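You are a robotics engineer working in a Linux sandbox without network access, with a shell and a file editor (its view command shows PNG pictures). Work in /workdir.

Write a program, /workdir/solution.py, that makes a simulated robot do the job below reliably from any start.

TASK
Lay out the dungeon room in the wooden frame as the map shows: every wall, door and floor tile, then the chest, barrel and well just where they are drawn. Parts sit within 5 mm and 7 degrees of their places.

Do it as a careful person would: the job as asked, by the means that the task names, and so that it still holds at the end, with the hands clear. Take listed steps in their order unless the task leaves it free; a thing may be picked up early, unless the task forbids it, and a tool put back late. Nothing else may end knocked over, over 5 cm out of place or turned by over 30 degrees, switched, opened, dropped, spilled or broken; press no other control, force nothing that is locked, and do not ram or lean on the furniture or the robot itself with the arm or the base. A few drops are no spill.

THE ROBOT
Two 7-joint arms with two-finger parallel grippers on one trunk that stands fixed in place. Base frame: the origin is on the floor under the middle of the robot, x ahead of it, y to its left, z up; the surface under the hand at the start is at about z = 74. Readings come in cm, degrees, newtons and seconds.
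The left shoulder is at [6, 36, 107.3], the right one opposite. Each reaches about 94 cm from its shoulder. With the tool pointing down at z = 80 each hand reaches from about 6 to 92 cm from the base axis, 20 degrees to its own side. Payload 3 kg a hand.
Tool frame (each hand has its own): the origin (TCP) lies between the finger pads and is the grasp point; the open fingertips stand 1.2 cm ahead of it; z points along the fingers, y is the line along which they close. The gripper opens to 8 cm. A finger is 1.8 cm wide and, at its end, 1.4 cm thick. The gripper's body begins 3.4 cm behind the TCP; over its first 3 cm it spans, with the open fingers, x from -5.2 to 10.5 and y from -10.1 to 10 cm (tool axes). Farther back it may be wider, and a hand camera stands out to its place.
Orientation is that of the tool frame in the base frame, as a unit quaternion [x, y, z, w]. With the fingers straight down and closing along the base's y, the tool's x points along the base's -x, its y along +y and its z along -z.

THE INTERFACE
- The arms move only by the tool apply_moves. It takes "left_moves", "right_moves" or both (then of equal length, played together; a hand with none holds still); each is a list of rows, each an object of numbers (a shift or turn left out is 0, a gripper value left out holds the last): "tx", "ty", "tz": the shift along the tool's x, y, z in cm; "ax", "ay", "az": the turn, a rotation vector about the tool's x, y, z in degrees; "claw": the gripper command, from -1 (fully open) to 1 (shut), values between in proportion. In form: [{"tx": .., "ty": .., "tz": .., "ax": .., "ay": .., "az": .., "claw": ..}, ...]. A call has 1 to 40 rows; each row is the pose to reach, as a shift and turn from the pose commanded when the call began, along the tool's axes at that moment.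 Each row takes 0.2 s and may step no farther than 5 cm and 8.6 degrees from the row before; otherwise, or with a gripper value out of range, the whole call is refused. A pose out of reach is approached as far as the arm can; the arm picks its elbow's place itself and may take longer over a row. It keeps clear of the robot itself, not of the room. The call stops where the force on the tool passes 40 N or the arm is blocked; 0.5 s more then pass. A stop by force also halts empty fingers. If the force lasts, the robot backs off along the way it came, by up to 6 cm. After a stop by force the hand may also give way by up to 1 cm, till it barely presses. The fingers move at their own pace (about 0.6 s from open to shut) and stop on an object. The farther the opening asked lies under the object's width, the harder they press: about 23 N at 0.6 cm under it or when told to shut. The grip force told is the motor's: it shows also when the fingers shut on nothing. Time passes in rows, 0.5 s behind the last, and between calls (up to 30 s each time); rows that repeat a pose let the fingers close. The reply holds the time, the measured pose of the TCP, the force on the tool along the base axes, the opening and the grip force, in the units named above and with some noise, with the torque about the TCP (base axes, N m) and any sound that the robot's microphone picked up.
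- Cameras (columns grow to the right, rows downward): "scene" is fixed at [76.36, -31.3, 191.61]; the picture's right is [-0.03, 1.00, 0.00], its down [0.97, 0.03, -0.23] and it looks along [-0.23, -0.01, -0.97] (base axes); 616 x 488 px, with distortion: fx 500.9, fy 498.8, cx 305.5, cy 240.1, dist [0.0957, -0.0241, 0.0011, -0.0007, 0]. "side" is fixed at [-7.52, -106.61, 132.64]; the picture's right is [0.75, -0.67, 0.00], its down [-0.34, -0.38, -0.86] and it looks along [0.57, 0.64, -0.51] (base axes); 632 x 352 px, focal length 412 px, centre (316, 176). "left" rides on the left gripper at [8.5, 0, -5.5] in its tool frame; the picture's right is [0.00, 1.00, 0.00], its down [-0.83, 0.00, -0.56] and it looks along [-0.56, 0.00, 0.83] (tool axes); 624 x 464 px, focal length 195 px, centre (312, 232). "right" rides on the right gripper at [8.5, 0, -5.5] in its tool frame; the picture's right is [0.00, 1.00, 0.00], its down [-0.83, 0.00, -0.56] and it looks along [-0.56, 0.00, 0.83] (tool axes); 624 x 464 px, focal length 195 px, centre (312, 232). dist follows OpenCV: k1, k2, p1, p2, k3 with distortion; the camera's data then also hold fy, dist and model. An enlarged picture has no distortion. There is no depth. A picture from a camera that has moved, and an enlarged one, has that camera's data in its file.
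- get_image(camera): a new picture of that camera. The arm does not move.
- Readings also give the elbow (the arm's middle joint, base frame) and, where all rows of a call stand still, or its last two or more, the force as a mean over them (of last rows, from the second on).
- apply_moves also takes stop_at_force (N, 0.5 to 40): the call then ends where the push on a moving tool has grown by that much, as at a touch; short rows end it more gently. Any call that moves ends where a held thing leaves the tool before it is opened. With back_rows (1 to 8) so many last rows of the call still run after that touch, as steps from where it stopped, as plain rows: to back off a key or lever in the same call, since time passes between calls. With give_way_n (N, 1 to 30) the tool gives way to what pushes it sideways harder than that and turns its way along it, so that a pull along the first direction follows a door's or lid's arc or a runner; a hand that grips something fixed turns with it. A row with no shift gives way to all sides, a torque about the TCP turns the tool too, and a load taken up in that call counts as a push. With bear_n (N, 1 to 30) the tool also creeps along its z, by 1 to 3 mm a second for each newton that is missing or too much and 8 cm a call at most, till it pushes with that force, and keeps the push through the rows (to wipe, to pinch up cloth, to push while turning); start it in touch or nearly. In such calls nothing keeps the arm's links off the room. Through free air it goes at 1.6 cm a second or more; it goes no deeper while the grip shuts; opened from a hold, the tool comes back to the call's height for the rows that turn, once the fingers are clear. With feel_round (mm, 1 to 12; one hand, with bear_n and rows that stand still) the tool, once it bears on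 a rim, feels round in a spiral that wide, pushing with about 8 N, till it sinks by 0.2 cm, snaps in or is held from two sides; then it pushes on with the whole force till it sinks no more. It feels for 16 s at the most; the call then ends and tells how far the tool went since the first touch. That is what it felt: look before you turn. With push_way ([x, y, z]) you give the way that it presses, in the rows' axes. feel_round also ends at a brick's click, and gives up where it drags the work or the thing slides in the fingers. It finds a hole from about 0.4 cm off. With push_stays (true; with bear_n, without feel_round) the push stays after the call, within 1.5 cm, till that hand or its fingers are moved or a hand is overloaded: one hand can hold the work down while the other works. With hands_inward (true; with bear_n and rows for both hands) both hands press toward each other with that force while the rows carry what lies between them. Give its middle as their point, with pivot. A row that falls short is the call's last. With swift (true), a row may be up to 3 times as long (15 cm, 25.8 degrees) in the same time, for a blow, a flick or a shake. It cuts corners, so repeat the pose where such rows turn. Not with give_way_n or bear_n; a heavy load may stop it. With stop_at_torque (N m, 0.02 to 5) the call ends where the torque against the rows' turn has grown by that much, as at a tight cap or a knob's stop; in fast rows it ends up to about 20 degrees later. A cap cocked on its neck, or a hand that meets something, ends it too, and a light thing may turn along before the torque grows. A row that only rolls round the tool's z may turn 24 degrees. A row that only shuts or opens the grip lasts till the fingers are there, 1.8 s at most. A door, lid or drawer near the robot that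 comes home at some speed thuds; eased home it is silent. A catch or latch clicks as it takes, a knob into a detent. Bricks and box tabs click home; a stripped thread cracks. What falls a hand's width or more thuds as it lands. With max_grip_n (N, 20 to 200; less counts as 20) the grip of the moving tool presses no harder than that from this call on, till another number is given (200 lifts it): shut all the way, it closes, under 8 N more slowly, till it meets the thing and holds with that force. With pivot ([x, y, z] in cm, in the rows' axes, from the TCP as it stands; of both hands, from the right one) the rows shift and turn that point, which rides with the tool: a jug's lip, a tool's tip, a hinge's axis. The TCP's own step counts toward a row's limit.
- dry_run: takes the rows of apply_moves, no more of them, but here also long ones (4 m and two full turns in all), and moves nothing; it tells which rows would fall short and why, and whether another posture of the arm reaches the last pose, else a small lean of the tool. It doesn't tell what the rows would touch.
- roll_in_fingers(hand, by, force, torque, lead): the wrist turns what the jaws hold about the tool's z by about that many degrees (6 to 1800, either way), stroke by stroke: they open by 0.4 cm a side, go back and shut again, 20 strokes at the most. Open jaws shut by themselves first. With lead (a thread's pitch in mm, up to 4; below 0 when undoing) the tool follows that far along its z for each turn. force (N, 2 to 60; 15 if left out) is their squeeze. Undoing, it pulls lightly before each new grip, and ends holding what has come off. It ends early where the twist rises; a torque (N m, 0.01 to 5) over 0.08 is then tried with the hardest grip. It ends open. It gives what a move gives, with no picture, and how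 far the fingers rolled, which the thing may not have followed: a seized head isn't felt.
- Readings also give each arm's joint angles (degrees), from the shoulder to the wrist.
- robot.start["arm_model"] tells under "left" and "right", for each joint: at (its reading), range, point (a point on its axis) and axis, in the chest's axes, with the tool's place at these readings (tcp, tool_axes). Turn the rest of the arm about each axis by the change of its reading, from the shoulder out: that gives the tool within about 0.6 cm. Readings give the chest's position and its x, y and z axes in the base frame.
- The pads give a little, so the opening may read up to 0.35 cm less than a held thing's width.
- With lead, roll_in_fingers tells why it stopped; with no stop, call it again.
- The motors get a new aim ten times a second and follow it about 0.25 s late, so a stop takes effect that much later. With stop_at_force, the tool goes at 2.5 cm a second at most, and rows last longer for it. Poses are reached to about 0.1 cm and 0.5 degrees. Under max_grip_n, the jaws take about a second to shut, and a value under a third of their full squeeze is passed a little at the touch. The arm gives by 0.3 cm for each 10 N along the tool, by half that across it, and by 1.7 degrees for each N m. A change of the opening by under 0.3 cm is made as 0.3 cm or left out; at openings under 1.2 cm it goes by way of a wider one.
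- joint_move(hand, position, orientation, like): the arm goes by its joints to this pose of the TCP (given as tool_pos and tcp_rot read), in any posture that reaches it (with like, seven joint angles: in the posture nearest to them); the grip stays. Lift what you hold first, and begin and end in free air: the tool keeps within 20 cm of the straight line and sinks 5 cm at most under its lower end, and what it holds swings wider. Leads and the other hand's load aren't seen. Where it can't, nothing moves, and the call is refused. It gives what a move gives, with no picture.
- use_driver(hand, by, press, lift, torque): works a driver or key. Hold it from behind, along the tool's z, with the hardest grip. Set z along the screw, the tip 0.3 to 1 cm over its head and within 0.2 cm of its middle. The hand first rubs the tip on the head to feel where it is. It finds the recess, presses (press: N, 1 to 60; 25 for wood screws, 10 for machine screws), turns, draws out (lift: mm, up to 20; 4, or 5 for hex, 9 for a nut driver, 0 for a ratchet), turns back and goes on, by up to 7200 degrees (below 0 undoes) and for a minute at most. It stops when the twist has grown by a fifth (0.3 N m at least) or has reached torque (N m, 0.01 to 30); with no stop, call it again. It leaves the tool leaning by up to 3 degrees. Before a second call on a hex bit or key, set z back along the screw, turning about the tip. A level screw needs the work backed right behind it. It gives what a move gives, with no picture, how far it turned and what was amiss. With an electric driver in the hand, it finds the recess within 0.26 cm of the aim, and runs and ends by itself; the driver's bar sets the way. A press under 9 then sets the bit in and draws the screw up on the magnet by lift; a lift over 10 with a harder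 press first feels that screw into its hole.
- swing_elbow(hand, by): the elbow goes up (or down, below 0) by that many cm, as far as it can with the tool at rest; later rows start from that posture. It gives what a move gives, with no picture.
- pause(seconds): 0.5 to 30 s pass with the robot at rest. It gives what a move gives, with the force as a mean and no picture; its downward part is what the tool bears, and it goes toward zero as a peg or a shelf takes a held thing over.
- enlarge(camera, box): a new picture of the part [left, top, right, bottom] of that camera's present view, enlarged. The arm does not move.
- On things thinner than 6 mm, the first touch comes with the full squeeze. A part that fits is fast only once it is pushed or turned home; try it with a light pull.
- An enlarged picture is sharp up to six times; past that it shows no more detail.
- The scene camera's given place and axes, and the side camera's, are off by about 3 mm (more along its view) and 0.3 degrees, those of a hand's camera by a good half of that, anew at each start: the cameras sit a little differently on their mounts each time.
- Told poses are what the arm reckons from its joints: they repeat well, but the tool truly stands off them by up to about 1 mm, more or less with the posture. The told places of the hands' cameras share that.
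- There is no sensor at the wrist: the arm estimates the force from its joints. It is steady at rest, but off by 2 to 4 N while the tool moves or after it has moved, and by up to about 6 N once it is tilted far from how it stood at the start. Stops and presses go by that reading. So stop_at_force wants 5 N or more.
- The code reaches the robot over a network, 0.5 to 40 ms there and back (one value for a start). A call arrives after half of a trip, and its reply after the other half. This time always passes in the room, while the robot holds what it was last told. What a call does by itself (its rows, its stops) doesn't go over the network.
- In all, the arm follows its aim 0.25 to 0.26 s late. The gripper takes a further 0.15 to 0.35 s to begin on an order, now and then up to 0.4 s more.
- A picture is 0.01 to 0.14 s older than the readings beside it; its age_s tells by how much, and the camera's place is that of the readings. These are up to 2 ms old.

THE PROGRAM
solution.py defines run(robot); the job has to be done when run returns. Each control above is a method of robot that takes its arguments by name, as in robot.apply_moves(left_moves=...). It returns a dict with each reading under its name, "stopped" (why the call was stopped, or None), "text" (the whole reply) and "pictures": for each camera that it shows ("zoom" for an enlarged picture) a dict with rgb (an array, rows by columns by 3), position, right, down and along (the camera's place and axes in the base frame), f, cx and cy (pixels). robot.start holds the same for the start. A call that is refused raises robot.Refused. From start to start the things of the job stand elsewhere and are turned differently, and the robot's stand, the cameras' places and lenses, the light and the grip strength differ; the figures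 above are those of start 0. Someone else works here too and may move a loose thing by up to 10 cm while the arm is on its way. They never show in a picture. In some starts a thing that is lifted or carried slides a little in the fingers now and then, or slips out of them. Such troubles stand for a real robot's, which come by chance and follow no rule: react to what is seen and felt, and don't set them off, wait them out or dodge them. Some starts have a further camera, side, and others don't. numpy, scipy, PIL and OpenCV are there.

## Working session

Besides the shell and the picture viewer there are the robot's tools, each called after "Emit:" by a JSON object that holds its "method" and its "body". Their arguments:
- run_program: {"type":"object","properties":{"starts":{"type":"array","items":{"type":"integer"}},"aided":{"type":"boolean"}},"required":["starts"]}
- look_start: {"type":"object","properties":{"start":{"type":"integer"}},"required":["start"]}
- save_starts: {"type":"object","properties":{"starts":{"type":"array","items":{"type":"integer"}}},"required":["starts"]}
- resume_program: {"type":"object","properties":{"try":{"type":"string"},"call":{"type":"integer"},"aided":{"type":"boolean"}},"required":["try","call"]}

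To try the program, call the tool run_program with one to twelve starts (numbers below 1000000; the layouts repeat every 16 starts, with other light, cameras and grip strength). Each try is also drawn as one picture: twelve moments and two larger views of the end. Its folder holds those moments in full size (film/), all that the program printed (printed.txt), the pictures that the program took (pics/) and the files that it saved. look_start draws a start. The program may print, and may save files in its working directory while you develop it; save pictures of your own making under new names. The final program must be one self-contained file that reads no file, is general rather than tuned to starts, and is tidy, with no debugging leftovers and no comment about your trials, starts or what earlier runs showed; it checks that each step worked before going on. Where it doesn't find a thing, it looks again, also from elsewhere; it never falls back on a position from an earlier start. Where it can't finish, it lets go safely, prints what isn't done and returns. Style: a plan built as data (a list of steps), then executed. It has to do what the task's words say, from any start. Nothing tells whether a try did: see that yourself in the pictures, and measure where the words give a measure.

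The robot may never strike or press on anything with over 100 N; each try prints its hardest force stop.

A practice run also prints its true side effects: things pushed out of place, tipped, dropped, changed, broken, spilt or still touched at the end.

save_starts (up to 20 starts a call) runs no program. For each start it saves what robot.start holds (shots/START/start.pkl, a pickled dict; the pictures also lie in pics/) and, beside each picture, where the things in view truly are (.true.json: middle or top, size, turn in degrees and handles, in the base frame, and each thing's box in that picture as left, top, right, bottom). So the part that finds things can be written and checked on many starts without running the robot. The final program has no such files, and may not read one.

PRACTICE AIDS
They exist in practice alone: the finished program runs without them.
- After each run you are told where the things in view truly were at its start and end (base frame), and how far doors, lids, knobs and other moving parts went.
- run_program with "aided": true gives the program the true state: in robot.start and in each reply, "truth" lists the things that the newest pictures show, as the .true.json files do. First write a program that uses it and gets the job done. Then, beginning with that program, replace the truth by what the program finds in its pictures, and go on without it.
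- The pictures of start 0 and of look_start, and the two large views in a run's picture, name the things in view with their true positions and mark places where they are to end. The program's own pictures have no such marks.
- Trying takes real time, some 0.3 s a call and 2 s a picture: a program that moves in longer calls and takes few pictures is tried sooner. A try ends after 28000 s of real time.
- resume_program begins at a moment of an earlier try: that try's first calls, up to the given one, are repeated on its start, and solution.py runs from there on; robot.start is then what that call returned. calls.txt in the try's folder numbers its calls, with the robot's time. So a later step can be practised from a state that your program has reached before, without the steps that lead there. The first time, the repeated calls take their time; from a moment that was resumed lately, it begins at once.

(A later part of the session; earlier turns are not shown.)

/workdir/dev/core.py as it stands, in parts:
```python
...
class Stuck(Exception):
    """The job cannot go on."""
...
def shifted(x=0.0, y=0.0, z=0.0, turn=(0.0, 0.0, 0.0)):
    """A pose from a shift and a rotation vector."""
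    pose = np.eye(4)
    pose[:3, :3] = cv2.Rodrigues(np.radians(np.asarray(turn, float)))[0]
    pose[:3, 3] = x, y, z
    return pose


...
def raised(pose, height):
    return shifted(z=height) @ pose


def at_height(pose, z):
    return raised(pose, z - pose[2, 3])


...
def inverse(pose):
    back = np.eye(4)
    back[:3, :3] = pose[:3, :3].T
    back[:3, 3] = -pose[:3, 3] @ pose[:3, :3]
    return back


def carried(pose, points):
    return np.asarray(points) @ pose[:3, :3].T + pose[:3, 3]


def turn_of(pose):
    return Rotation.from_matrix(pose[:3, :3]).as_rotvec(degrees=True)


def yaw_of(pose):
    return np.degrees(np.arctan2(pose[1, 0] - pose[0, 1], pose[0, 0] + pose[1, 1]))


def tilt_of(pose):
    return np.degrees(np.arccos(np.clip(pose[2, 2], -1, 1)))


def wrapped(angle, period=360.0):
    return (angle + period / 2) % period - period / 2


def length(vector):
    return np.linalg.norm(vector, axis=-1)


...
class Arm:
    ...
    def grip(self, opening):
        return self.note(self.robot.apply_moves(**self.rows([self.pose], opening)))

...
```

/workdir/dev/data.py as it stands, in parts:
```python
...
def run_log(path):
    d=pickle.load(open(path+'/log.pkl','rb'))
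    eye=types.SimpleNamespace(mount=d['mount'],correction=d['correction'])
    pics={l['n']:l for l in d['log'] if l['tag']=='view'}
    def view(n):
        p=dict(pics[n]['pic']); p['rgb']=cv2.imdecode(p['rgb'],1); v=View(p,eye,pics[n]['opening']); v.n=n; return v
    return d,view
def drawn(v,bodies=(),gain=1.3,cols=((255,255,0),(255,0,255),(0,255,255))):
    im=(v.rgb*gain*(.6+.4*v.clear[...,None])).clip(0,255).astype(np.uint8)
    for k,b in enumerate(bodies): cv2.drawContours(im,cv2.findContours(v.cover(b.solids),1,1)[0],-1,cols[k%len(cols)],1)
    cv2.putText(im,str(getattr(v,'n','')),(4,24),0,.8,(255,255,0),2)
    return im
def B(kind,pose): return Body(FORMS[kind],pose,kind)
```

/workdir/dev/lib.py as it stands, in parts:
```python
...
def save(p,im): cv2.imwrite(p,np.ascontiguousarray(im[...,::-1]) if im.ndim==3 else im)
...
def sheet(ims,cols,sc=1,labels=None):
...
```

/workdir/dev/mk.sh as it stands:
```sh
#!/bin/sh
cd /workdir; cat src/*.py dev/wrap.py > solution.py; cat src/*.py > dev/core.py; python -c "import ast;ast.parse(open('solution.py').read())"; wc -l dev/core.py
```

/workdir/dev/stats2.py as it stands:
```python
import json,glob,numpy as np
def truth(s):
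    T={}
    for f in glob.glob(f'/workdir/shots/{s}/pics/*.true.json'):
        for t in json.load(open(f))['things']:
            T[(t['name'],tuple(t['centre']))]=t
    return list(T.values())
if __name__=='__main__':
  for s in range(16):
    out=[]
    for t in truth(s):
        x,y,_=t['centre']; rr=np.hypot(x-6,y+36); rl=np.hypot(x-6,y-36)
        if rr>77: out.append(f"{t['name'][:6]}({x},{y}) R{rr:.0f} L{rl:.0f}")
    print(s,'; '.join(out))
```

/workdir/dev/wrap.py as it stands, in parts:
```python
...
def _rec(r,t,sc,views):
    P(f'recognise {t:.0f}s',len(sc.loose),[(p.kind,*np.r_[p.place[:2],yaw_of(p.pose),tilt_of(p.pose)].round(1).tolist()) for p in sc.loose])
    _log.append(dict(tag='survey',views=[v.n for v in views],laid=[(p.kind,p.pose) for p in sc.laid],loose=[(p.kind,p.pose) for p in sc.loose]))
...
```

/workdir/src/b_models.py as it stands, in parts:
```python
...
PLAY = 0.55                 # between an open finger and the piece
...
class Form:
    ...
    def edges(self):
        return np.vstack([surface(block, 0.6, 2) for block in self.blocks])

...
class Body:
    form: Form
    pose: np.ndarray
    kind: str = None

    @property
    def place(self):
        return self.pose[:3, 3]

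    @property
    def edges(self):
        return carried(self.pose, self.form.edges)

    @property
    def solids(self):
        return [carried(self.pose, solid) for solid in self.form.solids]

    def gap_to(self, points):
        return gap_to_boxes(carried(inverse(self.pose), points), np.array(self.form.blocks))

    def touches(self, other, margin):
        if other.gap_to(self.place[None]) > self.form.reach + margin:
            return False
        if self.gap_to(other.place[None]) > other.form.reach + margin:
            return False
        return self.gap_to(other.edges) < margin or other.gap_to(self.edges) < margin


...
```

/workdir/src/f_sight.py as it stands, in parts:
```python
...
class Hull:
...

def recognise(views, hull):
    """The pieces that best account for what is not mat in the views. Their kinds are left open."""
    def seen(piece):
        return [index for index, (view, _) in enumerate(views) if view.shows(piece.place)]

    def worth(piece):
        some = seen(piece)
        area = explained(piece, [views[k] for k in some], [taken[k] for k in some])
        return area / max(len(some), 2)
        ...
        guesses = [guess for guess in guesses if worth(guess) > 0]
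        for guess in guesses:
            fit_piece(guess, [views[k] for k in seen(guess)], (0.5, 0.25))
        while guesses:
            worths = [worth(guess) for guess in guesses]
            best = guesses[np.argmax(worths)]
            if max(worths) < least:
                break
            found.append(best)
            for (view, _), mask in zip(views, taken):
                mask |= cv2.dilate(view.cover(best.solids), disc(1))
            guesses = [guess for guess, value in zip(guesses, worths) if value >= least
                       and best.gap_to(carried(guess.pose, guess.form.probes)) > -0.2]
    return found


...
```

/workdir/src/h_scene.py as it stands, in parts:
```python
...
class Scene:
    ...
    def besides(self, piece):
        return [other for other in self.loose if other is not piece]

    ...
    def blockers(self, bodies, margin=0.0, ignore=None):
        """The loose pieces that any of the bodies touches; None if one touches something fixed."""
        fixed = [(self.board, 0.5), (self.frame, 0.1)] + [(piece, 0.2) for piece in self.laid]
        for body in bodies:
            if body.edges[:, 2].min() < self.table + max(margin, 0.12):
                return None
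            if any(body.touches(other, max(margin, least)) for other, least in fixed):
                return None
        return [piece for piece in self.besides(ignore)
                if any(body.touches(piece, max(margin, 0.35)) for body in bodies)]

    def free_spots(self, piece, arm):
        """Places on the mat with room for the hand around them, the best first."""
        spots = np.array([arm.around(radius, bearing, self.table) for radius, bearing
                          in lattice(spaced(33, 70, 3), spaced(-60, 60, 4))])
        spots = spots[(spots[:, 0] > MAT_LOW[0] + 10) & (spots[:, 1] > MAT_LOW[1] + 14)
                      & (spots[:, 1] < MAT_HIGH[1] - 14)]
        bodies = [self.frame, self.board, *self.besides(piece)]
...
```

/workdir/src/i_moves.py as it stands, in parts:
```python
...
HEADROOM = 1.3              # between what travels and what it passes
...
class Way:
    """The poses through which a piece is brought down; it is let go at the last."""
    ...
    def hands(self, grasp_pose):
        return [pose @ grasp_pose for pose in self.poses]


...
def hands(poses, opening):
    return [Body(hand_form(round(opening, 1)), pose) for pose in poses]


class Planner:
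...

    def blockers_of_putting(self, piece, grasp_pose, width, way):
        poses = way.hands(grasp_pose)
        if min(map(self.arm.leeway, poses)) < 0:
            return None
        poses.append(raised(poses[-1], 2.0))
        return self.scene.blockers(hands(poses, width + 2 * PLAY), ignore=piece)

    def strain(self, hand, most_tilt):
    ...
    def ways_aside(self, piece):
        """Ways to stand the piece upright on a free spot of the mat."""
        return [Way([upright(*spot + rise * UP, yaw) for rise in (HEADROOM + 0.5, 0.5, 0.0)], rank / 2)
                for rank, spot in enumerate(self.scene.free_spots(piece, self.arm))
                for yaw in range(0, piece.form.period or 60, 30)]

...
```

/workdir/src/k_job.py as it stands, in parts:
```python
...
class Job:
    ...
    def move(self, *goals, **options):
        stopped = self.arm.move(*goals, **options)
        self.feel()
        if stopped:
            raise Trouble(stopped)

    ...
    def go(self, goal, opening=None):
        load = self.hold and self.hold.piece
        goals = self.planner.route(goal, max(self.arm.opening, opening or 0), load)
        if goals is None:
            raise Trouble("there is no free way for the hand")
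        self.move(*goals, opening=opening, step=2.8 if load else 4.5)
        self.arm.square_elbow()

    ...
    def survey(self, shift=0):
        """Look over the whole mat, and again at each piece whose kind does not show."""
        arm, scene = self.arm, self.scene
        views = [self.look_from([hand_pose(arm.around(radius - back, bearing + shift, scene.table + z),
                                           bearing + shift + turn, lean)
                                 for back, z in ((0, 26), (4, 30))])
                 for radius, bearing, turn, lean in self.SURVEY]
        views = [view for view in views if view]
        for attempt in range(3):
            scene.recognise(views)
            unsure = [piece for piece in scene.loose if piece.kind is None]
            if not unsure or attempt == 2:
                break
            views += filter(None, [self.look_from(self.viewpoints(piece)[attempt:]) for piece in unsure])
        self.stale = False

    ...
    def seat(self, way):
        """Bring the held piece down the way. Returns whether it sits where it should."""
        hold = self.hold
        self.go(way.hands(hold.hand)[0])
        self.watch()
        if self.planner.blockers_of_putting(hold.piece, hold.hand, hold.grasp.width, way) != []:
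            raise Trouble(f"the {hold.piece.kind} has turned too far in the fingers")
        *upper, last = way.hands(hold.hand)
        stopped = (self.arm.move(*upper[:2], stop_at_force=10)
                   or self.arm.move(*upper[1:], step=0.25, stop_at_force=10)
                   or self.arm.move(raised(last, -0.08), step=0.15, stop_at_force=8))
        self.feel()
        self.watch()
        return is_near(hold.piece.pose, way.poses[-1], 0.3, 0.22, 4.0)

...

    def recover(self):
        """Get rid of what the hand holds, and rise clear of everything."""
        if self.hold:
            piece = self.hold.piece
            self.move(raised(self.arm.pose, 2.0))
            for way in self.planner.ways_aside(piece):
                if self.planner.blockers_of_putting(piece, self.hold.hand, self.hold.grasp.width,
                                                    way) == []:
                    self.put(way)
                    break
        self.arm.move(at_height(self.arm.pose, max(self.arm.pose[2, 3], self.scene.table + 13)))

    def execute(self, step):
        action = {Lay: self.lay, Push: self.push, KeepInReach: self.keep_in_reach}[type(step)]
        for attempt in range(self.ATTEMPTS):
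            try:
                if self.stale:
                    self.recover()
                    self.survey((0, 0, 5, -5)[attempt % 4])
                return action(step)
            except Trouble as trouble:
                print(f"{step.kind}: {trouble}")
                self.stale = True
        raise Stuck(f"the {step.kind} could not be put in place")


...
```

```bash
cd /workdir && python - <<'E'
def rep(p,a,b):
    s=open(p).read(); assert s.count(a)==1,(p,a,s.count(a)); open(p,'w').write(s.replace(a,b))
rep('src/b_models.py','''    kind: str = None

''','''    kind: str = None
    doubtful: bool = False      # another form or turn would look much the same

''')
rep('src/f_sight.py','''            found.append(best)
''','''            found.append(best)
            apart = [best.gap_to(carried(guess.pose, guess.form.probes)) > -0.2 for guess in guesses]
            rivals = [value for guess, value, free in zip(guesses, worths, apart)
                      if not free and not is_like(guess, best)]
            lead = (max(worths) - max(rivals, default=-np.inf)) * len(seen(best))
            best.doubtful = lead < least / 2 or len(seen(best)) < 2
''')
rep('src/f_sight.py','''            guesses = [guess for guess, value in zip(guesses, worths) if value >= least
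                       and best.gap_to(carried(guess.pose, guess.form.probes)) > -0.2]
''','''            guesses = [guess for guess, value, free in zip(guesses, worths, apart)
                       if free and value >= least]
''')
rep('src/f_sight.py','''def recognise(views, hull):''','''def is_like(piece, other):
    turn = inverse(piece.pose) @ other.pose
    return (piece.form is other.form and tilt_of(turn) < 20
            and abs(wrapped(yaw_of(turn), piece.form.period or 1)) < 20)


def recognise(views, hull):''')
rep('src/h_scene.py','''        """The loose pieces that any of the bodies touches; None if one touches something fixed."""
        fixed = [(self.board, 0.5), (self.frame, 0.1)] + [(piece, 0.2) for piece in self.laid]
        for body in bodies:
            if body.edges[:, 2].min() < self.table + max(margin, 0.12):
                return None
            if any(body.touches(other, max(margin, least)) for other, least in fixed):
                return None
        return [piece for piece in self.besides(ignore)
                if any(body.touches(piece, max(margin, 0.35)) for body in bodies)]
''','''        """The loose pieces that any of the bodies touches; None if one touches something fixed.

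        A positive margin asks for that much room at least; a negative one forgives that much.
        """
        def room(usual):
            return max(usual, margin) if margin > 0 else usual + margin

        fixed = [(self.board, 0.5), (self.frame, 0.1)] + [(piece, 0.2) for piece in self.laid]
        for body in bodies:
            if body.edges[:, 2].min() < self.table + room(0.12):
                return None
            if any(body.touches(other, room(usual)) for other, usual in fixed):
                return None
        return [piece for piece in self.besides(ignore)
                if any(body.touches(piece, room(0.35)) for body in bodies)]
''')
rep('src/i_moves.py','''    def blockers_of_putting(self, piece, grasp_pose, width, way):
        poses = way.hands(grasp_pose)
        if min(map(self.arm.leeway, poses)) < 0:
            return None
        poses.append(raised(poses[-1], 2.0))
        return self.scene.blockers(hands(poses, width + 2 * PLAY), ignore=piece)
''','''    def blockers_of_putting(self, piece, grasp_pose, width, way, margin=0.0):
        poses = way.hands(grasp_pose)
        if min(map(self.arm.leeway, poses)) < 5 * margin:
            return None
        poses.append(raised(poses[-1], 2.0))
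        return self.scene.blockers(hands(poses, width + 2 * PLAY), margin, piece)

    def allows(self, hold, way):
        """Whether the hand, as it really holds the piece, can go down the way."""
        return self.blockers_of_putting(hold.piece, hold.hand, hold.grasp.width, way, -0.25) == []
''')
rep('src/k_job.py','''        if self.planner.blockers_of_putting(hold.piece, hold.hand, hold.grasp.width, way) != []:
''','''        if not self.planner.allows(hold, way):
''')
rep('src/k_job.py','''if piece.kind is None]
''','''if piece.kind is None or piece.doubtful]
''')
s=open('src/k_job.py').read()
old=s[s.index("    def recover(self):"):s.index("    def execute(self, step):")]
new='''    def lay_down(self):
        """Lower the held piece onto a free spot of the mat, upright if it can be, and let it go."""
        hold, arm = self.hold, self.arm
        drop = hold.piece.edges[:, 2].min() - self.scene.table
        as_it_hangs = [Way([shifted(*(spot - hold.piece.place)[:2], rise - drop) @ hold.piece.pose
                            for rise in (HEADROOM + 1.5, 0.0)])
                       for spot in self.scene.free_spots(hold.piece, arm)]
        ways = sorted(self.planner.ways_aside(hold.piece),
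                      key=lambda way: length(turn_of(inverse(hold.piece.pose) @ way.poses[-1])))
        way = next((way for way in ways + as_it_hangs if self.planner.allows(hold, way)), None)
        if way is None:
            raise Stuck(f"there is no room to lay the {hold.piece.kind} down")
        above, *_, last = way.hands(hold.hand)
        self.go(raised(above, 1.0))
        arm.move(last, step=0.3, stop_at_force=6)
        self.hold = None
        arm.grip(hold.grasp.width + 2 * PLAY)

    def recover(self):
        """Empty the hand and rise clear of everything."""
        if self.hold:
            self.move(raised(self.arm.pose, 1.5), step=1.0)
            self.lay_down()
        self.arm.move(at_height(self.arm.pose, max(self.arm.pose[2, 3], self.scene.table + 13)))

'''
open('src/k_job.py','w').write(s.replace(old,new))
rep('dev/wrap.py',"[(p.kind,*np.r_[p.place[:2],yaw_of(p.pose),tilt_of(p.pose)].round(1).tolist()) for p in sc.loose])","' '.join(f'{p.kind}{\"?\"*int(p.doubtful)}({p.place[0]:.1f},{p.place[1]:.1f},{yaw_of(p.pose):.0f}{\"T\"*int(tilt_of(p.pose)>5)})' for p in sc.loose))")
E
dev/mk.sh
```

```text
1669 dev/core.py
```

Emit:
{"method": "run_program", "body": {"starts": [0]}}

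```text
start 0: the program ran to its end; ended at 1224 s after 610 calls; force stops 0; side effects: none; picture: runs/009_start0/film.png
truly, at the start (base frame, cm): flagstone tile middle [62.7, -14.5, 74.4], turned 11.0 degrees; iron grate tile middle [40.9, -48.1, 74.4], turned 131.0 degrees; flagstone tile middle [51.7, -17.5, 74.4], turned -11.0 degrees; flagstone tile middle [76.3, -63.0, 74.4], turned 100.0 degrees; straight wall tile middle [63.5, -5.9, 76.9], turned -167.0 degrees; double door corner tile middle [50.8, -55.4, 76.9], turned 133.0 degrees; blind corner tile middle [38.4, -10.9, 76.9], turned -160.0 degrees; straight wall tile middle [41.7, -37.6, 76.9], turned -90.0 degrees; straight wall tile middle [47.6, 9.8, 76.9], turned -176.0 degrees; door wall tile middle [52.0, -70.4, 76.9], turned 39.0 degrees; straight wall tile middle [41.1, -25.0, 76.9], turned -88.0 degrees; straight wall tile middle [34.4, -73.1, 76.9], turned -121.0 degrees; straight wall tile middle [59.0, 11.0, 76.9], turned 130.0 degrees; blind corner tile middle [66.3, -54.9, 76.9], turned 29.0 degrees; door wall tile middle [76.6, 1.7, 76.9], turned 119.0 degrees; blind corner tile middle [30.6, -44.7, 76.9], turned -159.0 degrees
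truly, at the end (base frame, cm): flagstone tile middle [63.6, -34.4, 75.3], turned 0.0 degrees; iron grate tile middle [63.8, -39.5, 75.3], turned 90.0 degrees; flagstone tile middle [58.5, -34.4, 75.3], turned 0.0 degrees; flagstone tile middle [58.7, -39.5, 75.3], turned -180.0 degrees; straight wall tile middle [58.8, -44.6, 77.8], turned -180.0 degrees; double door corner tile middle [50.8, -55.4, 76.9], turned 133.0 degrees; blind corner tile middle [38.4, -10.9, 76.9], turned -160.0 degrees; straight wall tile middle [68.9, -39.5, 77.8], turned -90.0 degrees; straight wall tile middle [58.9, -29.3, 77.8], turned 0.0 degrees; door wall tile middle [63.9, -44.6, 77.8], turned -180.0 degrees; straight wall tile middle [68.8, -34.4, 77.8], turned -89.0 degrees; straight wall tile middle [53.5, -39.5, 77.8], turned 90.0 degrees; straight wall tile middle [64.0, -29.3, 77.8], turned 0.0 degrees; blind corner tile middle [66.3, -54.9, 76.9], turned 29.0 degrees; door wall tile middle [51.8, -21.3, 76.5], turned 21.0 degrees; blind corner tile middle [30.6, -44.7, 76.9], turned -159.0 degrees
flagstone: the fingers did not close on the flagstone
flagstone: the flagstone slipped out of the fingers
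door: the door does not go down
door: the door slipped out of the fingers
door: no door was found
door: no door was found
door: no door was found
door: no door was found
door: no door was found
Stopped: the door could not be put in place. Not done: door, corner, door corner, corner, corner, chest, barrel, well
```

```bash
cd /workdir && sed -e 's/stopped in row.*tool got//' -e 's/array//g' runs/009_start0/log.txt | cut -c1-190 | head -150
```

```text
[25 p8] STEP Lay flagstone [2.6 2.6 0.  0. ]
[80 p23] recognise 21s 19 corner(38.4,-10.8,-159) corner(30.5,-44.7,-156) door corner(50.6,-55.2,134) wall(41.1,-24.9,-87) wall?(34.4,-73.0,-121) wall(41.6,-37.5,-89) wall(63.4,-5.8,-167) co
[108 p24] recognise 20s 19 corner(38.4,-10.8,-159) corner(30.5,-44.7,-156) wall(34.4,-73.0,-121) wall(41.1,-24.9,-87) door corner(50.6,-55.2,134) wall(41.6,-37.5,-89) wall(63.4,-5.8,-167) fl
[108 p24]  move 10.2s ('flagstone', ([ 62.7, -14.4]), 'hand', ([  0.,   0., 100.]), '->', ([ 63.7, -34.4]), ([ 0.,  0., 90.]), 'w', 5.08, 'c', 0.0, 0.0, [])
[134 p25]   fit 1.00 moved [-0.08 -0.01  0.    0.    0.    0.9 ]
[140 p25]   grip 0 -> 0.0 18.2 [-0.2, 1.1, 0.2]
[142 p25]   grip 6.18 -> 6.19 0.1 [-0.5, 1.4, -1.4]
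[143 p25] TROUBLE the fingers did not close on the flagstone
[198 p40] recognise 17s 19 corner(38.4,-10.8,-159) corner(30.5,-44.7,-156) door corner(50.7,-55.2,134) wall(41.1,-24.9,-87) wall?(34.4,-73.0,-121) wall(41.6,-37.5,-89) wall(63.4,-5.8,-167) c
[221 p41] recognise 18s 19 corner(38.4,-10.8,-159) corner(30.5,-44.7,-156) wall(34.4,-73.0,-121) wall(41.1,-24.9,-87) door corner(50.7,-55.2,134) wall(41.6,-37.5,-89) wall(63.4,-5.8,-167) gr
[221 p41]  move 11.2s ('flagstone', ([ 71.8, -17.8]), 'hand', ([ 0., -0.,  5.]), '->', ([ 63.7, -34.4]), ([ 0., -0.,  0.]), 'w', 5.08, 'c', 0.0, 0.0, [])
[244 p42]   fit 0.99 moved [ 0.01 -0.1   0.    0.    0.   -0.47]
[251 p42]   grip 0 -> 4.96 23.2 [-0.2, 3.5, -1.7]
[251 p43]   fit 0.97 moved [ 0.01  0.05 -0.    0.    0.    0.48]
[255 p44]   skin 0.88 0.9s in hand axes [ 0.07 -0.    0.02 -0.    0.12  0.  ] at [ 2.91  2.99  2.25 -0.22  0.12  0.12]
[261 p45]   skin 0.91 0.7s in hand axes [-0.04  0.   -0.02 -0.   -0.37 -0.  ] at [ 2.63  2.46 -0.   -0.11 -0.48  0.01]
[261 p45]   seat True [ 0.08 -0.09 -0.   -0.11 -0.48  0.01] [-0.8, 1.8, 2.6]
[263 p45]   grip 5.88 -> 5.88 0.2 [-0.6, 1.7, 0.2]
[263 p46]   skin 0.95 0.3s in hand axes [ 0.   -0.01  0.02  0.   -0.   -0.  ] at [ 2.62  2.45 -0.02 -0.11 -0.48  0.01]
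[264 p46] STEP Lay grate [ 2.6 -2.6  0.   0. ]
[264 p46]  move 0.3s ('grate', ([ 40.9, -48. ]), 'hand', ([ -0.,  -0., -49.]), '->', ([ 63.7, -39.5]), ([ -0.,  -0., -90.]), 'w', 5.08, 'c', 0.0, 0.0, [])
[268 p47]   fit 0.91 moved [0.03 0.07 0.   0.   0.   0.18]
[274 p47]   grip 0 -> 5.0 23.2 [-2.2, 0.6, -2.2]
[274 p48]   fit 1.00 moved [0.05 0.08 0.1  0.   0.   0.06]
[278 p49]   skin 0.74 0.8s in hand axes [-0.19 -0.    0.09  0.   -1.02 -0.  ] at [ 3.02 -3.29  2.42 -1.43  0.05 -0.43]
[284 p50]   skin 0.69 0.7s in hand axes [ 0.03  0.    0.01  0.    0.3  -0.  ] at [ 2.55 -2.48  0.02  0.32 -0.28  0.05]
[284 p50]   seat True [ 0.    0.07  0.02  0.32 -0.28  0.05] [-1.7, 1.6, 3.2]
[286 p50]   grip 5.88 -> 5.88 0.0 [-0.6, 1.3, 0.9]
[286 p51]   skin 0.79 0.4s in hand axes [ 0.11 -0.04 -0.07  0.    0.   -0.4 ] at [ 2.51 -2.37  0.09  0.32 -0.29  0.46]
[288 p51] STEP Lay flagstone [-2.6  2.6  0.   0. ]
[288 p51]  move 0.8s ('flagstone', ([ 51.7, -17.5]), 'hand', ([ -0.,  -0., -11.]), '->', ([ 58.6, -34.4]), ([ 0., -0.,  0.]), 'w', 5.08, 'c', 0.0, 0.0, [])
[292 p52]   fit 0.99 moved [-0.13 -0.03  0.    0.    0.   -0.31]
[298 p52]   grip 0 -> 5.0 22.7 [-1.2, -0.4, -1.8]
[298 p53]   fit 0.95 moved [ 0.04  0.07  0.02  0.    0.   -0.13]
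[301 p53]   STOP stopped in row 4 (right hand): the held thing left the tool; the commanded pose is now the measured one [ 52.87 -20.65  79.  ] [-1.1, 2.7, -1.0] 0.0 [15.9, 23.0, 1.9, 137.4,
[301 p53] TROUBLE the flagstone slipped out of the fingers
[352 p68] recognise 17s 17 corner(38.4,-10.8,-159) corner(30.6,-44.7,-156) door corner(50.7,-55.2,134) wall(41.1,-24.9,-88) wall?(34.4,-72.9,-121) wall(41.6,-37.5,-89) wall(63.4,-5.8,-167) d
[376 p69] recognise 12s 17 corner(38.4,-10.8,-159) corner(30.6,-44.7,-156) wall(34.4,-73.0,-121) wall(41.1,-24.9,-88) door corner(50.7,-55.2,133) wall(41.6,-37.5,-89) wall(63.4,-5.8,-167) fl
[376 p69]  move 9.0s ('flagstone', ([ 51.7, -17.3]), 'hand', ([ -0.,  -0., -11.]), '->', ([ 58.6, -34.4]), ([ 0., -0.,  0.]), 'w', 5.08, 'c', 0.0, 0.0, [])
[393 p70]   fit 0.99 moved [-0.11  0.01  0.    0.    0.   -0.42]
[399 p70]   grip 0 -> 5.0 23.0 [0.0, 1.9, 0.4]
[399 p71]   fit 0.97 moved [0.04 0.02 0.01 0.   0.   0.  ]
[403 p72]   skin 0.83 0.8s in hand axes [ 0.04  0.   -0.03 -0.    0.93  0.  ] at [-3.17  3.01  2.68 -0.1   0.58 -0.23]
[409 p73]   skin 0.86 0.7s in hand axes [-0.03  0.    0.05  0.   -1.05  0.  ] at [-2.43  2.54  0.02  0.01 -1.16 -0.12]
[409 p73]   seat True [ 0.12 -0.01  0.02  0.01 -1.16 -0.12] [-0.2, 2.7, 3.4]
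[411 p73]   grip 5.88 -> 5.92 0.0 [0.2, 1.5, 0.2]
[411 p74]   skin 0.92 0.3s in hand axes [-0.09 -0.03  0.08  0.   -0.   -0.01] at [-2.33  2.51 -0.06  0.01 -1.16 -0.11]
[413 p74] STEP Lay flagstone [-2.6 -4.8  0.   0. ]
[413 p74]  move 2.1s ('flagstone', ([ 76.2, -62.8]), 'hand', ([ 0., -0., 10.]), '->', ([ 58.6, -41.7]), ([ 0.,  0., 90.]), 'w', 5.08, 'c', 1.9, 0.0, [])
[417 p75]   fit 0.98 moved [ 0.02 -0.1   0.    0.    0.    0.13]
[423 p75]   grip 0 -> 4.96 22.4 [-1.5, 0.1, -1.4]
[423 p76]   fit 1.00 moved [ 0.03  0.15  0.05  0.    0.   -0.73]
[431 p77]   skin 0.65 0.7s in hand axes [-0.21 -0.    0.13  0.    1.57 -0.  ] at [-2.89 -5.05  2.41 -1.49  1.45 89.86]
[437 p78]   skin 0.80 0.9s in hand axes [-0.06  0.    0.03  0.   -0.12  0.  ] at [-2.6  -4.7  -0.05  0.14 -0.29 89.69]
[437 p78]   seat True [ 0.05  0.05 -0.05 -0.1  -0.27 -0.31] [0.2, 1.9, 0.7]
[439 p78]   grip 5.88 -> 5.88 0.1 [-0.1, 1.8, -0.5]
[439 p79]   skin 0.81 0.5s in hand axes [ 0.17 -0.02 -0.06  0.   -0.   -0.6 ] at [-2.59 -4.87  0.01  0.13 -0.31 90.3 ]
[441 p79] STEP Push flagstone 0
[451 p80]   skin 0.32 0.3s in hand axes [-0.03  0.05 -0.05 -0.   -0.    0.78] at [-2.55 -2.63  0.06  0.13 -0.3  89.52]
[451 p80] STEP KeepInReach chest 0
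[451 p80]  move 0.9s ('chest', ([54.6, -9.5]), 'hand', ([  0.,   0., 149.]), '->', ([ 50.2, -12.5]), ([  0.,   0., 150.]), 'w', 2.96, 'c', 0.0, 0.0, [])
[451 p80] STEP KeepInReach barrel 0
[451 p80]   dry run refuses [ 47.   -87.16  76.14] [  -0.      0.   -106.45] 11.6
[451 p80]  move 5.0s ('barrel', ([ 47. , -87.2]), 'hand', ([ 0., -0., 74.]), '->', ([ 47.1, -81.7]), ([ 0., -0., 90.]), 'w', 2.14, 'c', 0.0, 0.0, [])
[451 p80] STEP KeepInReach well 0
[451 p80]  move 3.6s ('well', ([ 64.5, -69.3]), 'hand', ([-0., -0., -9.]), '->', ([ 60.3, -64.9]), ([ -0.,  -0., -10.]), 'w', 3.2, 'c', 0.0, 0.0, [])
[451 p80] STEP Lay wall [  7.6  -2.6   0.  -90. ]
[451 p80]  move 0.7s ('wall', ([ 41.6, -37.5]), 'hand', ([ 0.,  0., 91.]), '->', ([ 68.8, -39.4]), ([ 0.,  0., 90.]), 'w', 1.08, 'c', 0.0, 0.0, [])
[458 p81]   fit 0.98 moved [ 0.02  0.01  0.    0.    0.   -0.22]
[462 p81]   grip 0 -> 1.09 22.6 [-0.5, 2.1, -0.2]
[462 p82]   fit 0.99 moved [ 0.08 -0.05  0.12  0.    0.    0.31]
[467 p83]   skin 0.82 0.7s in hand axes [-0.04 -0.    0.03  0.    0.19 -0.  ] at [  8.1   -2.96   2.61   3.78  -3.73 -89.72]
[473 p84]   skin 0.82 0.8s in hand axes [ 0.07  0.   -0.06 -0.    0.04 -0.  ] at [  7.64  -2.61   0.15  -0.06  -0.18 -90.02]
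[473 p84]   seat True [ 0.06 -0.01  0.15  0.08 -0.15 -0.02] [-1.2, 2.0, -0.1]
[475 p84]   grip 1.88 -> 1.87 0.1 [-1.9, 1.7, -0.8]
[475 p85]   skin 0.81 0.5s in hand axes [-0.07  0.08  0.06 -0.    0.   -0.17] at [  7.56  -2.55   0.09  -0.06  -0.18 -89.84]
[477 p85] STEP Lay wall [  7.6   2.6   0.  -90. ]
[477 p85]  move 1.2s ('wall', ([ 41.1, -24.9]), 'hand', ([ 0.,  0., 92.]), '->', ([ 68.8, -34.3]), ([ 0.,  0., 90.]), 'w', 1.08, 'c', 0.0, 0.0, [])
[481 p86]   fit 0.96 moved [-0.   -0.03  0.    0.    0.    0.05]
[485 p86]   grip 0 -> 1.09 22.5 [0.7, 0.1, 0.0]
[485 p87]   fit 0.99 moved [ 0.04 -0.01  0.06  0.    0.    0.04]
[490 p88]   skin 0.81 0.9s in hand axes [ 0.17  0.   -0.08 -0.   -0.51 -0.  ] at [  8.12   2.88   7.64   4.07  -3.43 -89.96]
[499 p89]   skin 0.64 1.1s in hand axes [-0.11  0.    0.01 -0.    0.74 -0.  ] at [  7.67   2.6    0.12  -0.32  -0.43 -90.02]
[499 p89]   seat True [-0.05  0.02  0.12  0.07 -0.48 -0.02] [1.4, 2.9, 1.7]
[502 p89]   grip 1.88 -> 1.87 0.1 [1.4, 3.4, -1.9]
[502 p90]   skin 0.65 0.4s in hand axes [-0.1   0.05  0.1  -0.    0.   -0.1 ] at [  7.62   2.69   0.01  -0.32  -0.43 -89.92]
[505 p90] STEP Lay door [   2.6   -7.6    0.  -180. ]
[505 p90]  move 0.4s ('door', ([ 52. , -70.3]), 'hand', ([ 0., -0., 39.]), '->', ([ 63.7, -44.6]), ([ -0.,   0., 180.]), 'w', 1.08, 'c', 0.0, 0.0, [])
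[508 p91]   fit 0.98 moved [-0.06  0.04  0.    0.    0.   -0.37]
[512 p91]   grip 0 -> 1.05 23.4 [-0.4, 0.5, -1.6]
[512 p92]   fit 0.87 moved [-0.1   0.01  0.26  0.    0.    0.55]
[521 p93]   skin 0.60 0.9s in hand axes [ 0.3   0.   -0.28 -0.   -1.12 -0.  ] at [  3.3   -8.09   7.82   1.74   7.89 179.38]
[529 p93]   STOP  [ 63.31 -46.44  80.01] [-1.5, 2.5, 1.1] 1.05 [-30.8, 32.8, 19.5, 119.7, -23.6, 29.4, -173.4]
[529 p94]   skin 0.54 0.9s in hand axes [-0.31  0.   -0.15  0.    5.06 -0.  ] at [   2.65   -7.69    0.61    8.21   -1.89 -179.67]
[529 p94]   seat False [-0.1   0.04  0.61  1.21  5.23  0.13] [-1.5, 2.5, 1.1]
[534 p95]   skin 0.59 0.9s in hand axes [ 0.1   0.    0.01 -0.   -0.58  0.  ] at [   3.05   -8.02    7.65   -0.84   -7.76 -179.61]
[538 p95]   STOP  [ 63.98 -46.61  80.77] [-0.9, 1.1, 0.1] 1.05 [-28.5, 33.6, 19.0, 115.1, -26.5, 38.1, -169.7]
[538 p96]   skin 0.59 0.8s in hand axes [-0.22  0.    0.21  0.    0.58  0.  ] at [  2.86  -8.17   1.02  -0.97   7.79 179.62]
[538 p96]   seat False [-0.31  0.52  1.02  4.97  0.62 -0.21] [-0.9, 1.1, 0.1]
[542 p97]   skin 0.66 1.0s in hand axes [ 0.29  0.    0.02 -0.   -5.91 -0.  ] at [  2.85  -8.09   7.59   9.19   7.64 179.24]
[551 p97]   STOP  [ 63.51 -46.41  80.03] [-0.3, 1.0, -1.8] 1.05 [-32.9, 33.3, 21.4, 119.7, -25.3, 28.8, -172.3]
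[551 p98]   skin 0.58 0.7s in hand axes [-0.07  0.01  0.02  0.   -0.7  -0.  ] at [  2.5   -7.61   0.34   1.09   1.24 179.93]
[551 p98]   seat False [ 0.05 -0.04  0.34  0.79 -0.69 -0.06] [-0.3, 1.0, -1.8]
[555 p99]   skin 0.59 0.6s in hand axes [ 0.18  0.01 -0.11 -0.   -0.61 -0.  ] at [  3.2   -8.07   7.8    0.47   7.35 179.78]
[563 p99]   STOP  [ 63.4  -46.49  79.99] [0.6, 2.0, 1.3] 1.05 [-34.5, 33.3, 22.4, 120.8, -28.0, 26.7, -170.6]
[563 p100]   skin 0.63 0.6s in hand axes [-0.19  0.01  0.04 -0.   -0.83 -0.  ] at [   2.37   -7.7     0.34   -0.84   -1.6  -179.84]
[563 p100]   seat False [ 0.18  0.05  0.34  1.02 -0.53  0.15] [0.6, 2.0, 1.3]
[565 p100] TROUBLE the door does not go down
[573 p100]   STOP  [ 38.14 -31.15  79.1 ] [-3.0, 0.0, 2.5] 1.05 [-17.0, 10.8, 11.4, 164.2, -60.3, 1.9, -125.1]
[575 p100]   grip 2.18 -> 2.18 0.2 [-2.3, 0.8, -0.8]
[634 p115] recognise 10s 13 corner(38.4,-10.8,-159) corner(30.5,-44.7,-156) door corner(50.7,-55.2,134) door(38.1,-29.1,180) wall(63.4,-5.8,-166) wall?(34.4,-73.0,-122) corner(66.2,-54.7,30)
[651 p116] recognise 9s 13 corner(38.4,-10.8,-159) corner(30.5,-44.7,-156) door corner(50.7,-55.2,134) door(38.1,-29.1,180) wall(34.4,-73.0,-122) wall(63.4,-5.8,-166) wall(58.8,11.1,130) cor
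[651 p116]   dry run refuses [ 38.05 -31.07  79.19] [  0.    0.  179.6] 6.4
[651 p116]  move 8.2s ('door', ([ 38.1, -29.1]), 'hand', ([-0., -0., -0.]), '->', ([ 63.7, -44.6]), ([ 0., -0.,  0.]), 'w', 1.08, 'c', 0.0, 0.0, [])
[665 p117]   fit 0.99 moved [-0.03  0.01  0.    0.    0.    0.45]
[669 p117]   grip 0 -> 1.05 23.0 [0.3, 2.0, 1.2]
[669 p118]   fit 0.99 moved [ 0.11 -0.1   0.2   0.    0.   -0.35]
[675 p119]   skin 0.85 0.7s in hand axes [ 0.01 -0.    0.01  0.   -0.14  0.  ] at [  3.    -8.19   7.5   -0.41   7.19 179.72]
[684 p119]   STOP  [ 63.95 -46.55  80.07] [-1.7, 1.9, -0.9] 1.05 [-25.2, 32.9, 14.5, 117.4, -16.2, 31.8, 0.5]
[684 p120]   skin 0.84 0.8s in hand axes [ 0.01  0.   -0.02 -0.    0.01  0.  ] at [  2.61  -7.67   0.2   -0.2    0.54 179.96]
[684 p120]   seat True [-0.06  0.02  0.2   0.34  0.13 -0.04] [-1.7, 1.9, -0.9]
[686 p120]   grip 1.88 -> 1.87 0.1 [-1.4, 1.9, -1.5]
[686 p121]   skin 0.85 0.3s in hand axes [-0.    0.01  0.01  0.   -0.    0.04] at [  2.62  -7.66   0.19  -0.2    0.54 179.92]
[688 p121] STEP Lay wall [  -2.6   -7.6    0.  -180. ]
[688 p121]  move 1.0s ('wall', ([63.4, -5.8]), 'hand', ([ 0., -0., 14.]), '->', ([ 58.6, -44.6]), ([ 0., -0.,  0.]), 'w', 1.08, 'c', 0.0, 0.0, [])
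[692 p122]   fit 0.99 moved [ 0.03  0.06  0.    0.    0.   -0.24]
[696 p122]   grip 0 -> 1.09 22.5 [0.1, -0.5, -1.0]
[696 p123]   fit 0.93 moved [ 0.09 -0.05  0.2   0.    0.   -0.26]
[702 p124]   skin 0.80 0.6s in hand axes [-0.01  0.   -0.02 -0.    0.08  0.  ] at [  -2.94   -8.16    7.85   -0.55   -8.57 -179.68]
[711 p125]   skin 0.84 0.9s in hand axes [-0.06  0.    0.07  0.    0.14 -0.  ] at [  -2.45   -7.64    0.12   -0.22   -0.12 -179.97]
[711 p125]   seat True [-0.1  -0.01  0.12  0.07 -0.14  0.03] [-1.5, 1.5, 3.3]
[713 p125]   grip 1.88 -> 1.87 0.1 [-2.2, 1.5, -0.4]
[713 p126]   skin 0.84 0.3s in hand axes [-0.01  0.04  0.02 -0.   -0.   -0.15] at [  -2.45   -7.61    0.09   -0.22   -0.12 -179.82]
[716 p126] STEP Lay wall [2.6 7.6 0.  0. ]
[716 p126]  move 0.3s ('wall', ([58.8, 11.1]), 'hand', ([  0.,   0., 130.]), '->', ([ 63.7, -29.3]), ([ 0., -0.,  0.]), 'w', 1.08, 'c', 0.0, 0.0, [])
[722 p127]   fit 0.99 moved [ 0.04 -0.05  0.    0.    0.   -0.38]
[726 p127]   grip 0 -> 1.09 23.2 [-0.8, 2.1, -2.4]
[726 p128]   fit 1.00 moved [-0.07 -0.01  0.05  0.    0.    0.58]
[733 p129]   skin 0.68 0.6s in hand axes [-0.09 -0.    0.23 -0.    0.61  0.  ] at [ 2.93  8.1   7.42  4.95  0.35 -0.06]
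[742 p130]   skin 0.74 0.6s in hand axes [-0.07  0.    0.07  0.    0.19 -0.  ] at [ 2.65  7.68 -0.15  0.25 -0.01 -0.18]
[742 p130]   seat True [ 0.1   0.03 -0.15  0.25 -0.01 -0.18] [-0.3, 3.0, 0.0]
[744 p130]   grip 1.88 -> 1.87 0.2 [-0.2, 3.0, 0.9]
[744 p131]   skin 0.82 0.4s in hand axes [ 0.22  0.09 -0.2   0.   -0.   -0.07] at [ 2.44  7.77  0.05  0.24 -0.01 -0.12]
[746 p131] STEP Lay wall [-2.6  7.6  0.   0. ]
[746 p131]   dry run refuses [47.58  7.82 79.19] [ -0.     0.   183.84] 13.1
[746 p131]  move 1.4s ('wall', ([47.4,  9.8]), 'hand', ([ 0., -0.,  4.]), '->', ([ 58.6, -29.3]), ([ -0.,   0., 180.]), 'w', 1.08, 'c', 0.0, 0.0, [])
[750 p132]   fit 0.97 moved [-0.07 -0.02  0.    0.    0.    0.48]
[754 p132]   grip 0 -> 1.09 22.9 [-0.2, -0.9, -0.7]
[754 p133]   fit 0.99 moved [ 0.1  -0.12  0.12  0.    0.    0.17]
[762 p134]   skin 0.59 0.6s in hand axes [-0.31 -0.    0.34 -0.   -0.41 -0.  ] at [-3.33  8.09  7.28  5.05  0.06 -0.04]
```

View /workdir/runs/009_start0/film.png

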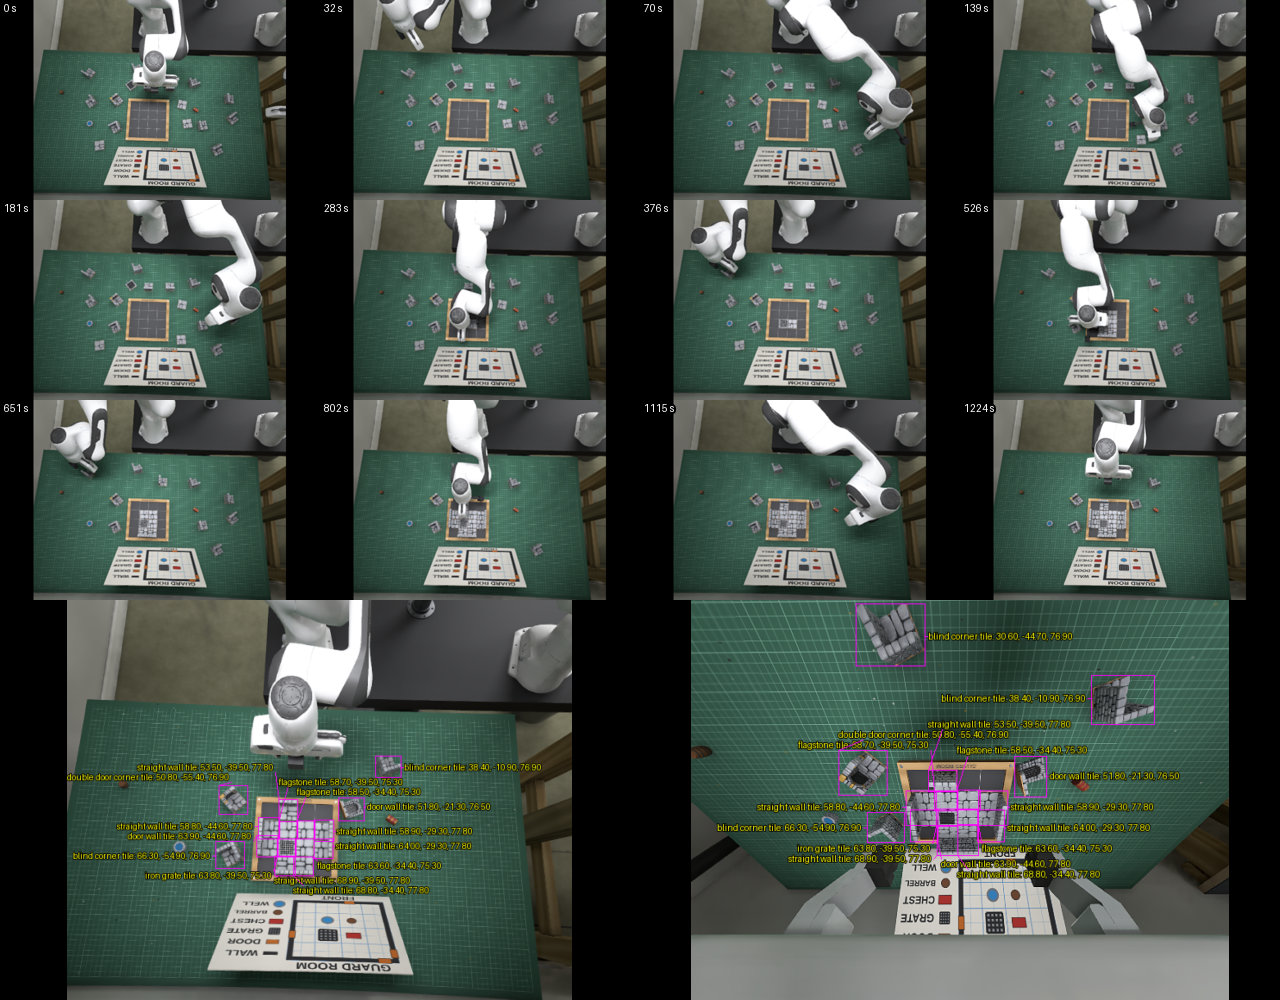

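```bash
cd /workdir && sed -e 's/stopped in row.*tool got//' -e 's/array//g' runs/009_start0/log.txt | cut -c1-230 | sed -n '151,182p'; tail -1 runs/009_start0/log.txt; ls runs/009_start0/film
```

```text
[771 p135]   skin 0.57 0.7s in hand axes [-0.21  0.    0.05 -0.    2.05  0.  ] at [-2.54  7.67 -0.11  0.24 -2.1   0.27]
[771 p135]   seat True [ 0.01  0.02 -0.11  0.24 -2.1   0.27] [-0.2, 0.4, -0.4]
[773 p135]   grip 1.88 -> 1.87 0.1 [-0.2, 0.3, 0.1]
[773 p136]   skin 0.59 0.3s in hand axes [ 0.1  -0.04  0.03 -0.    0.   -0.17] at [-2.43  7.71 -0.14  0.24 -2.1   0.44]
[775 p136] STEP Lay wall [-7.6 -2.6  0.  90. ]
[775 p136]   dry run refuses [ 36.07 -74.02  79.19] [  -0.      0.   -121.65] 8.6
[775 p136]  move 2.0s ('wall', ([ 34.4, -73. ]), 'hand', ([ 0., -0., 58.]), '->', ([ 53.5, -39.5]), ([ -0.,  -0., -90.]), 'w', 1.08, 'c', 0.0, 0.0, [])
[780 p137]   fit 0.99 moved [0.07 0.02 0.   0.   0.   0.77]
[784 p137]   grip 0 -> 1.09 22.9 [-0.2, 1.2, 0.1]
[784 p138]   fit 0.99 moved [ 0.06 -0.07  0.11  0.    0.    0.13]
[792 p139]   skin 0.72 0.8s in hand axes [-0.09 -0.    0.2  -0.    0.39 -0.  ] at [-8.13 -3.05  7.45  4.04  3.83 90.2 ]
[800 p140]   skin 0.80 0.7s in hand axes [-0.01  0.   -0.03  0.    0.14 -0.  ] at [-7.68 -2.55 -0.03 -0.07  0.04 89.8 ]
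[800 p140]   seat True [ 0.    0.03 -0.03 -0.02  0.07 -0.2 ] [-2.5, -0.2, -2.5]
[802 p140]   grip 1.88 -> 1.87 0.1 [-2.4, -0.1, -1.9]
[802 p141]   skin 0.81 0.4s in hand axes [ 0.06 -0.02 -0.03 -0.   -0.   -0.07] at [-7.7  -2.48  0.   -0.07  0.04 89.87]
[805 p141] STEP Lay door [-7.6  2.6  0.  90. ]
[805 p141]   dry run refuses [74.8   0.84 79.19] [  0.     0.   119.54] 1.5
[805 p141]  move 2.2s ('door', ([76.5,  1.8]), 'hand', ([ -0.,  -0., -60.]), '->', ([ 53.5, -34.4]), ([ -0.,  -0., -90.]), 'w', 1.08, 'c', 0.0, 0.0, [])
[809 p142]   fit 0.99 moved [-0.06  0.    0.    0.    0.   -0.02]
[813 p142]   grip 0 -> 1.05 23.1 [-0.4, 1.4, -0.1]
[813 p143]   fit 1.00 moved [ 0.1  -0.05  0.17  0.    0.   -0.17]
[818 p143]   STOP stopped in row 16 (right hand): the held thing left the tool; the commanded pose is now the measured one [ 56.35 -26.69  87.84] [-0.3, 0.7, -2.0] 0.0 [7.6, 13.4, 2.7, 132.3, 0.3, 38.1, 93.7]
[818 p143] TROUBLE the door slipped out of the fingers
[870 p158] recognise 10s 8 corner(38.4,-10.8,-159) corner(30.6,-44.7,-156) door corner(50.7,-55.2,134) corner(66.2,-54.7,29) wall(51.7,-20.8,111) well(64.5,-69.3,3) chest(54.6,-9.6,60) barrel(47.0,-87.2,-10)
[870 p158] TROUBLE no door was found
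[936 p173] recognise 11s 9 corner(38.4,-10.8,-159) corner(30.5,-44.7,-157) door corner(50.7,-55.2,134) corner(66.2,-54.7,30) wall?(52.0,-21.5,-163) well(64.5,-69.3,-0) chest(54.7,-9.5,59) barrel(47.0,-87.2,9) chest(50.3,-19.6,23)
[954 p174] recognise 16s 9 corner(38.4,-10.9,-160) door corner(50.7,-55.2,134) corner(30.5,-44.7,-157) corner(66.2,-54.7,30) wall(52.0,-21.6,-161) well(64.5,-69.3,-0) chest(54.6,-9.6,59) barrel(47.0,-87.2,9) well(50.0,-20.2,-0)
[954 p174] TROUBLE no door was found
[1023 p189] recognise 11s 9 None(30.6,-44.7,-157) corner(38.4,-10.8,-159) door corner?(50.6,-55.2,134) wall(52.0,-21.6,-162) corner(66.2,-54.7,28) well(64.4,-69.2,3) chest(54.7,-9.6,58) barrel(47.0,-87.1,-1) chest(50.1,-19.8,22)
[1045 p191] recognise 11s 9 corner(30.6,-44.7,-157) corner(38.4,-10.8,-159) door corner?(50.6,-55.2,134) corner(66.2,-54.7,28) wall(52.0,-21.7,-160) well(64.4,-69.2,5) chest(54.7,-9.6,58) barrel(47.0,-87.1,-1) chest(52.4,-19.6,114
[1059 p192] recognise 14s 9 corner(30.6,-44.7,-157) corner(38.4,-10.8,-159) door corner(50.6,-55.3,134) wall(52.0,-21.7,-160) corner(66.2,-54.7,29) well(64.5,-69.2,4) chest(54.7,-9.6,58) barrel(47.0,-87.1,-1) chest(52.4,-19.6,114)
[1059 p192] TROUBLE no door was found
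[1224 p223] real time 1586
00_0s.png
01_32s.png
02_70s.png
03_139s.png
04_181s.png
05_283s.png
06_376s.png
07_526s.png
08_651s.png
09_802s.png
10_1115s.png
11_1224s.png
```

```bash
cd /workdir && cat > dev/t18.py <<'E'
from data import *
d,view=run_log('runs/009_start0')
F={l['view']:l for l in d['log'] if l['tag']=='fit'}
ims=[]
for n in (91,92,118,122,123,133):
    l=F[n]; v=view(n); ims.append(drawn(v,[B(l['kind'],l['was']),B(l['kind'],l['pose'])],1.5))
lib.save('dev/o.png',lib.sheet(ims,3,1))
E
python dev/t18.py
```

```text
Traceback (most recent call last):
  File "/workdir/dev/t18.py", line 6, in <module>
    l=F[n]; v=view(n); ims.append(drawn(v,[B(l['kind'],l['was']),B(l['kind'],l['pose'])],1.5))
      ~^^^
KeyError: 92
```

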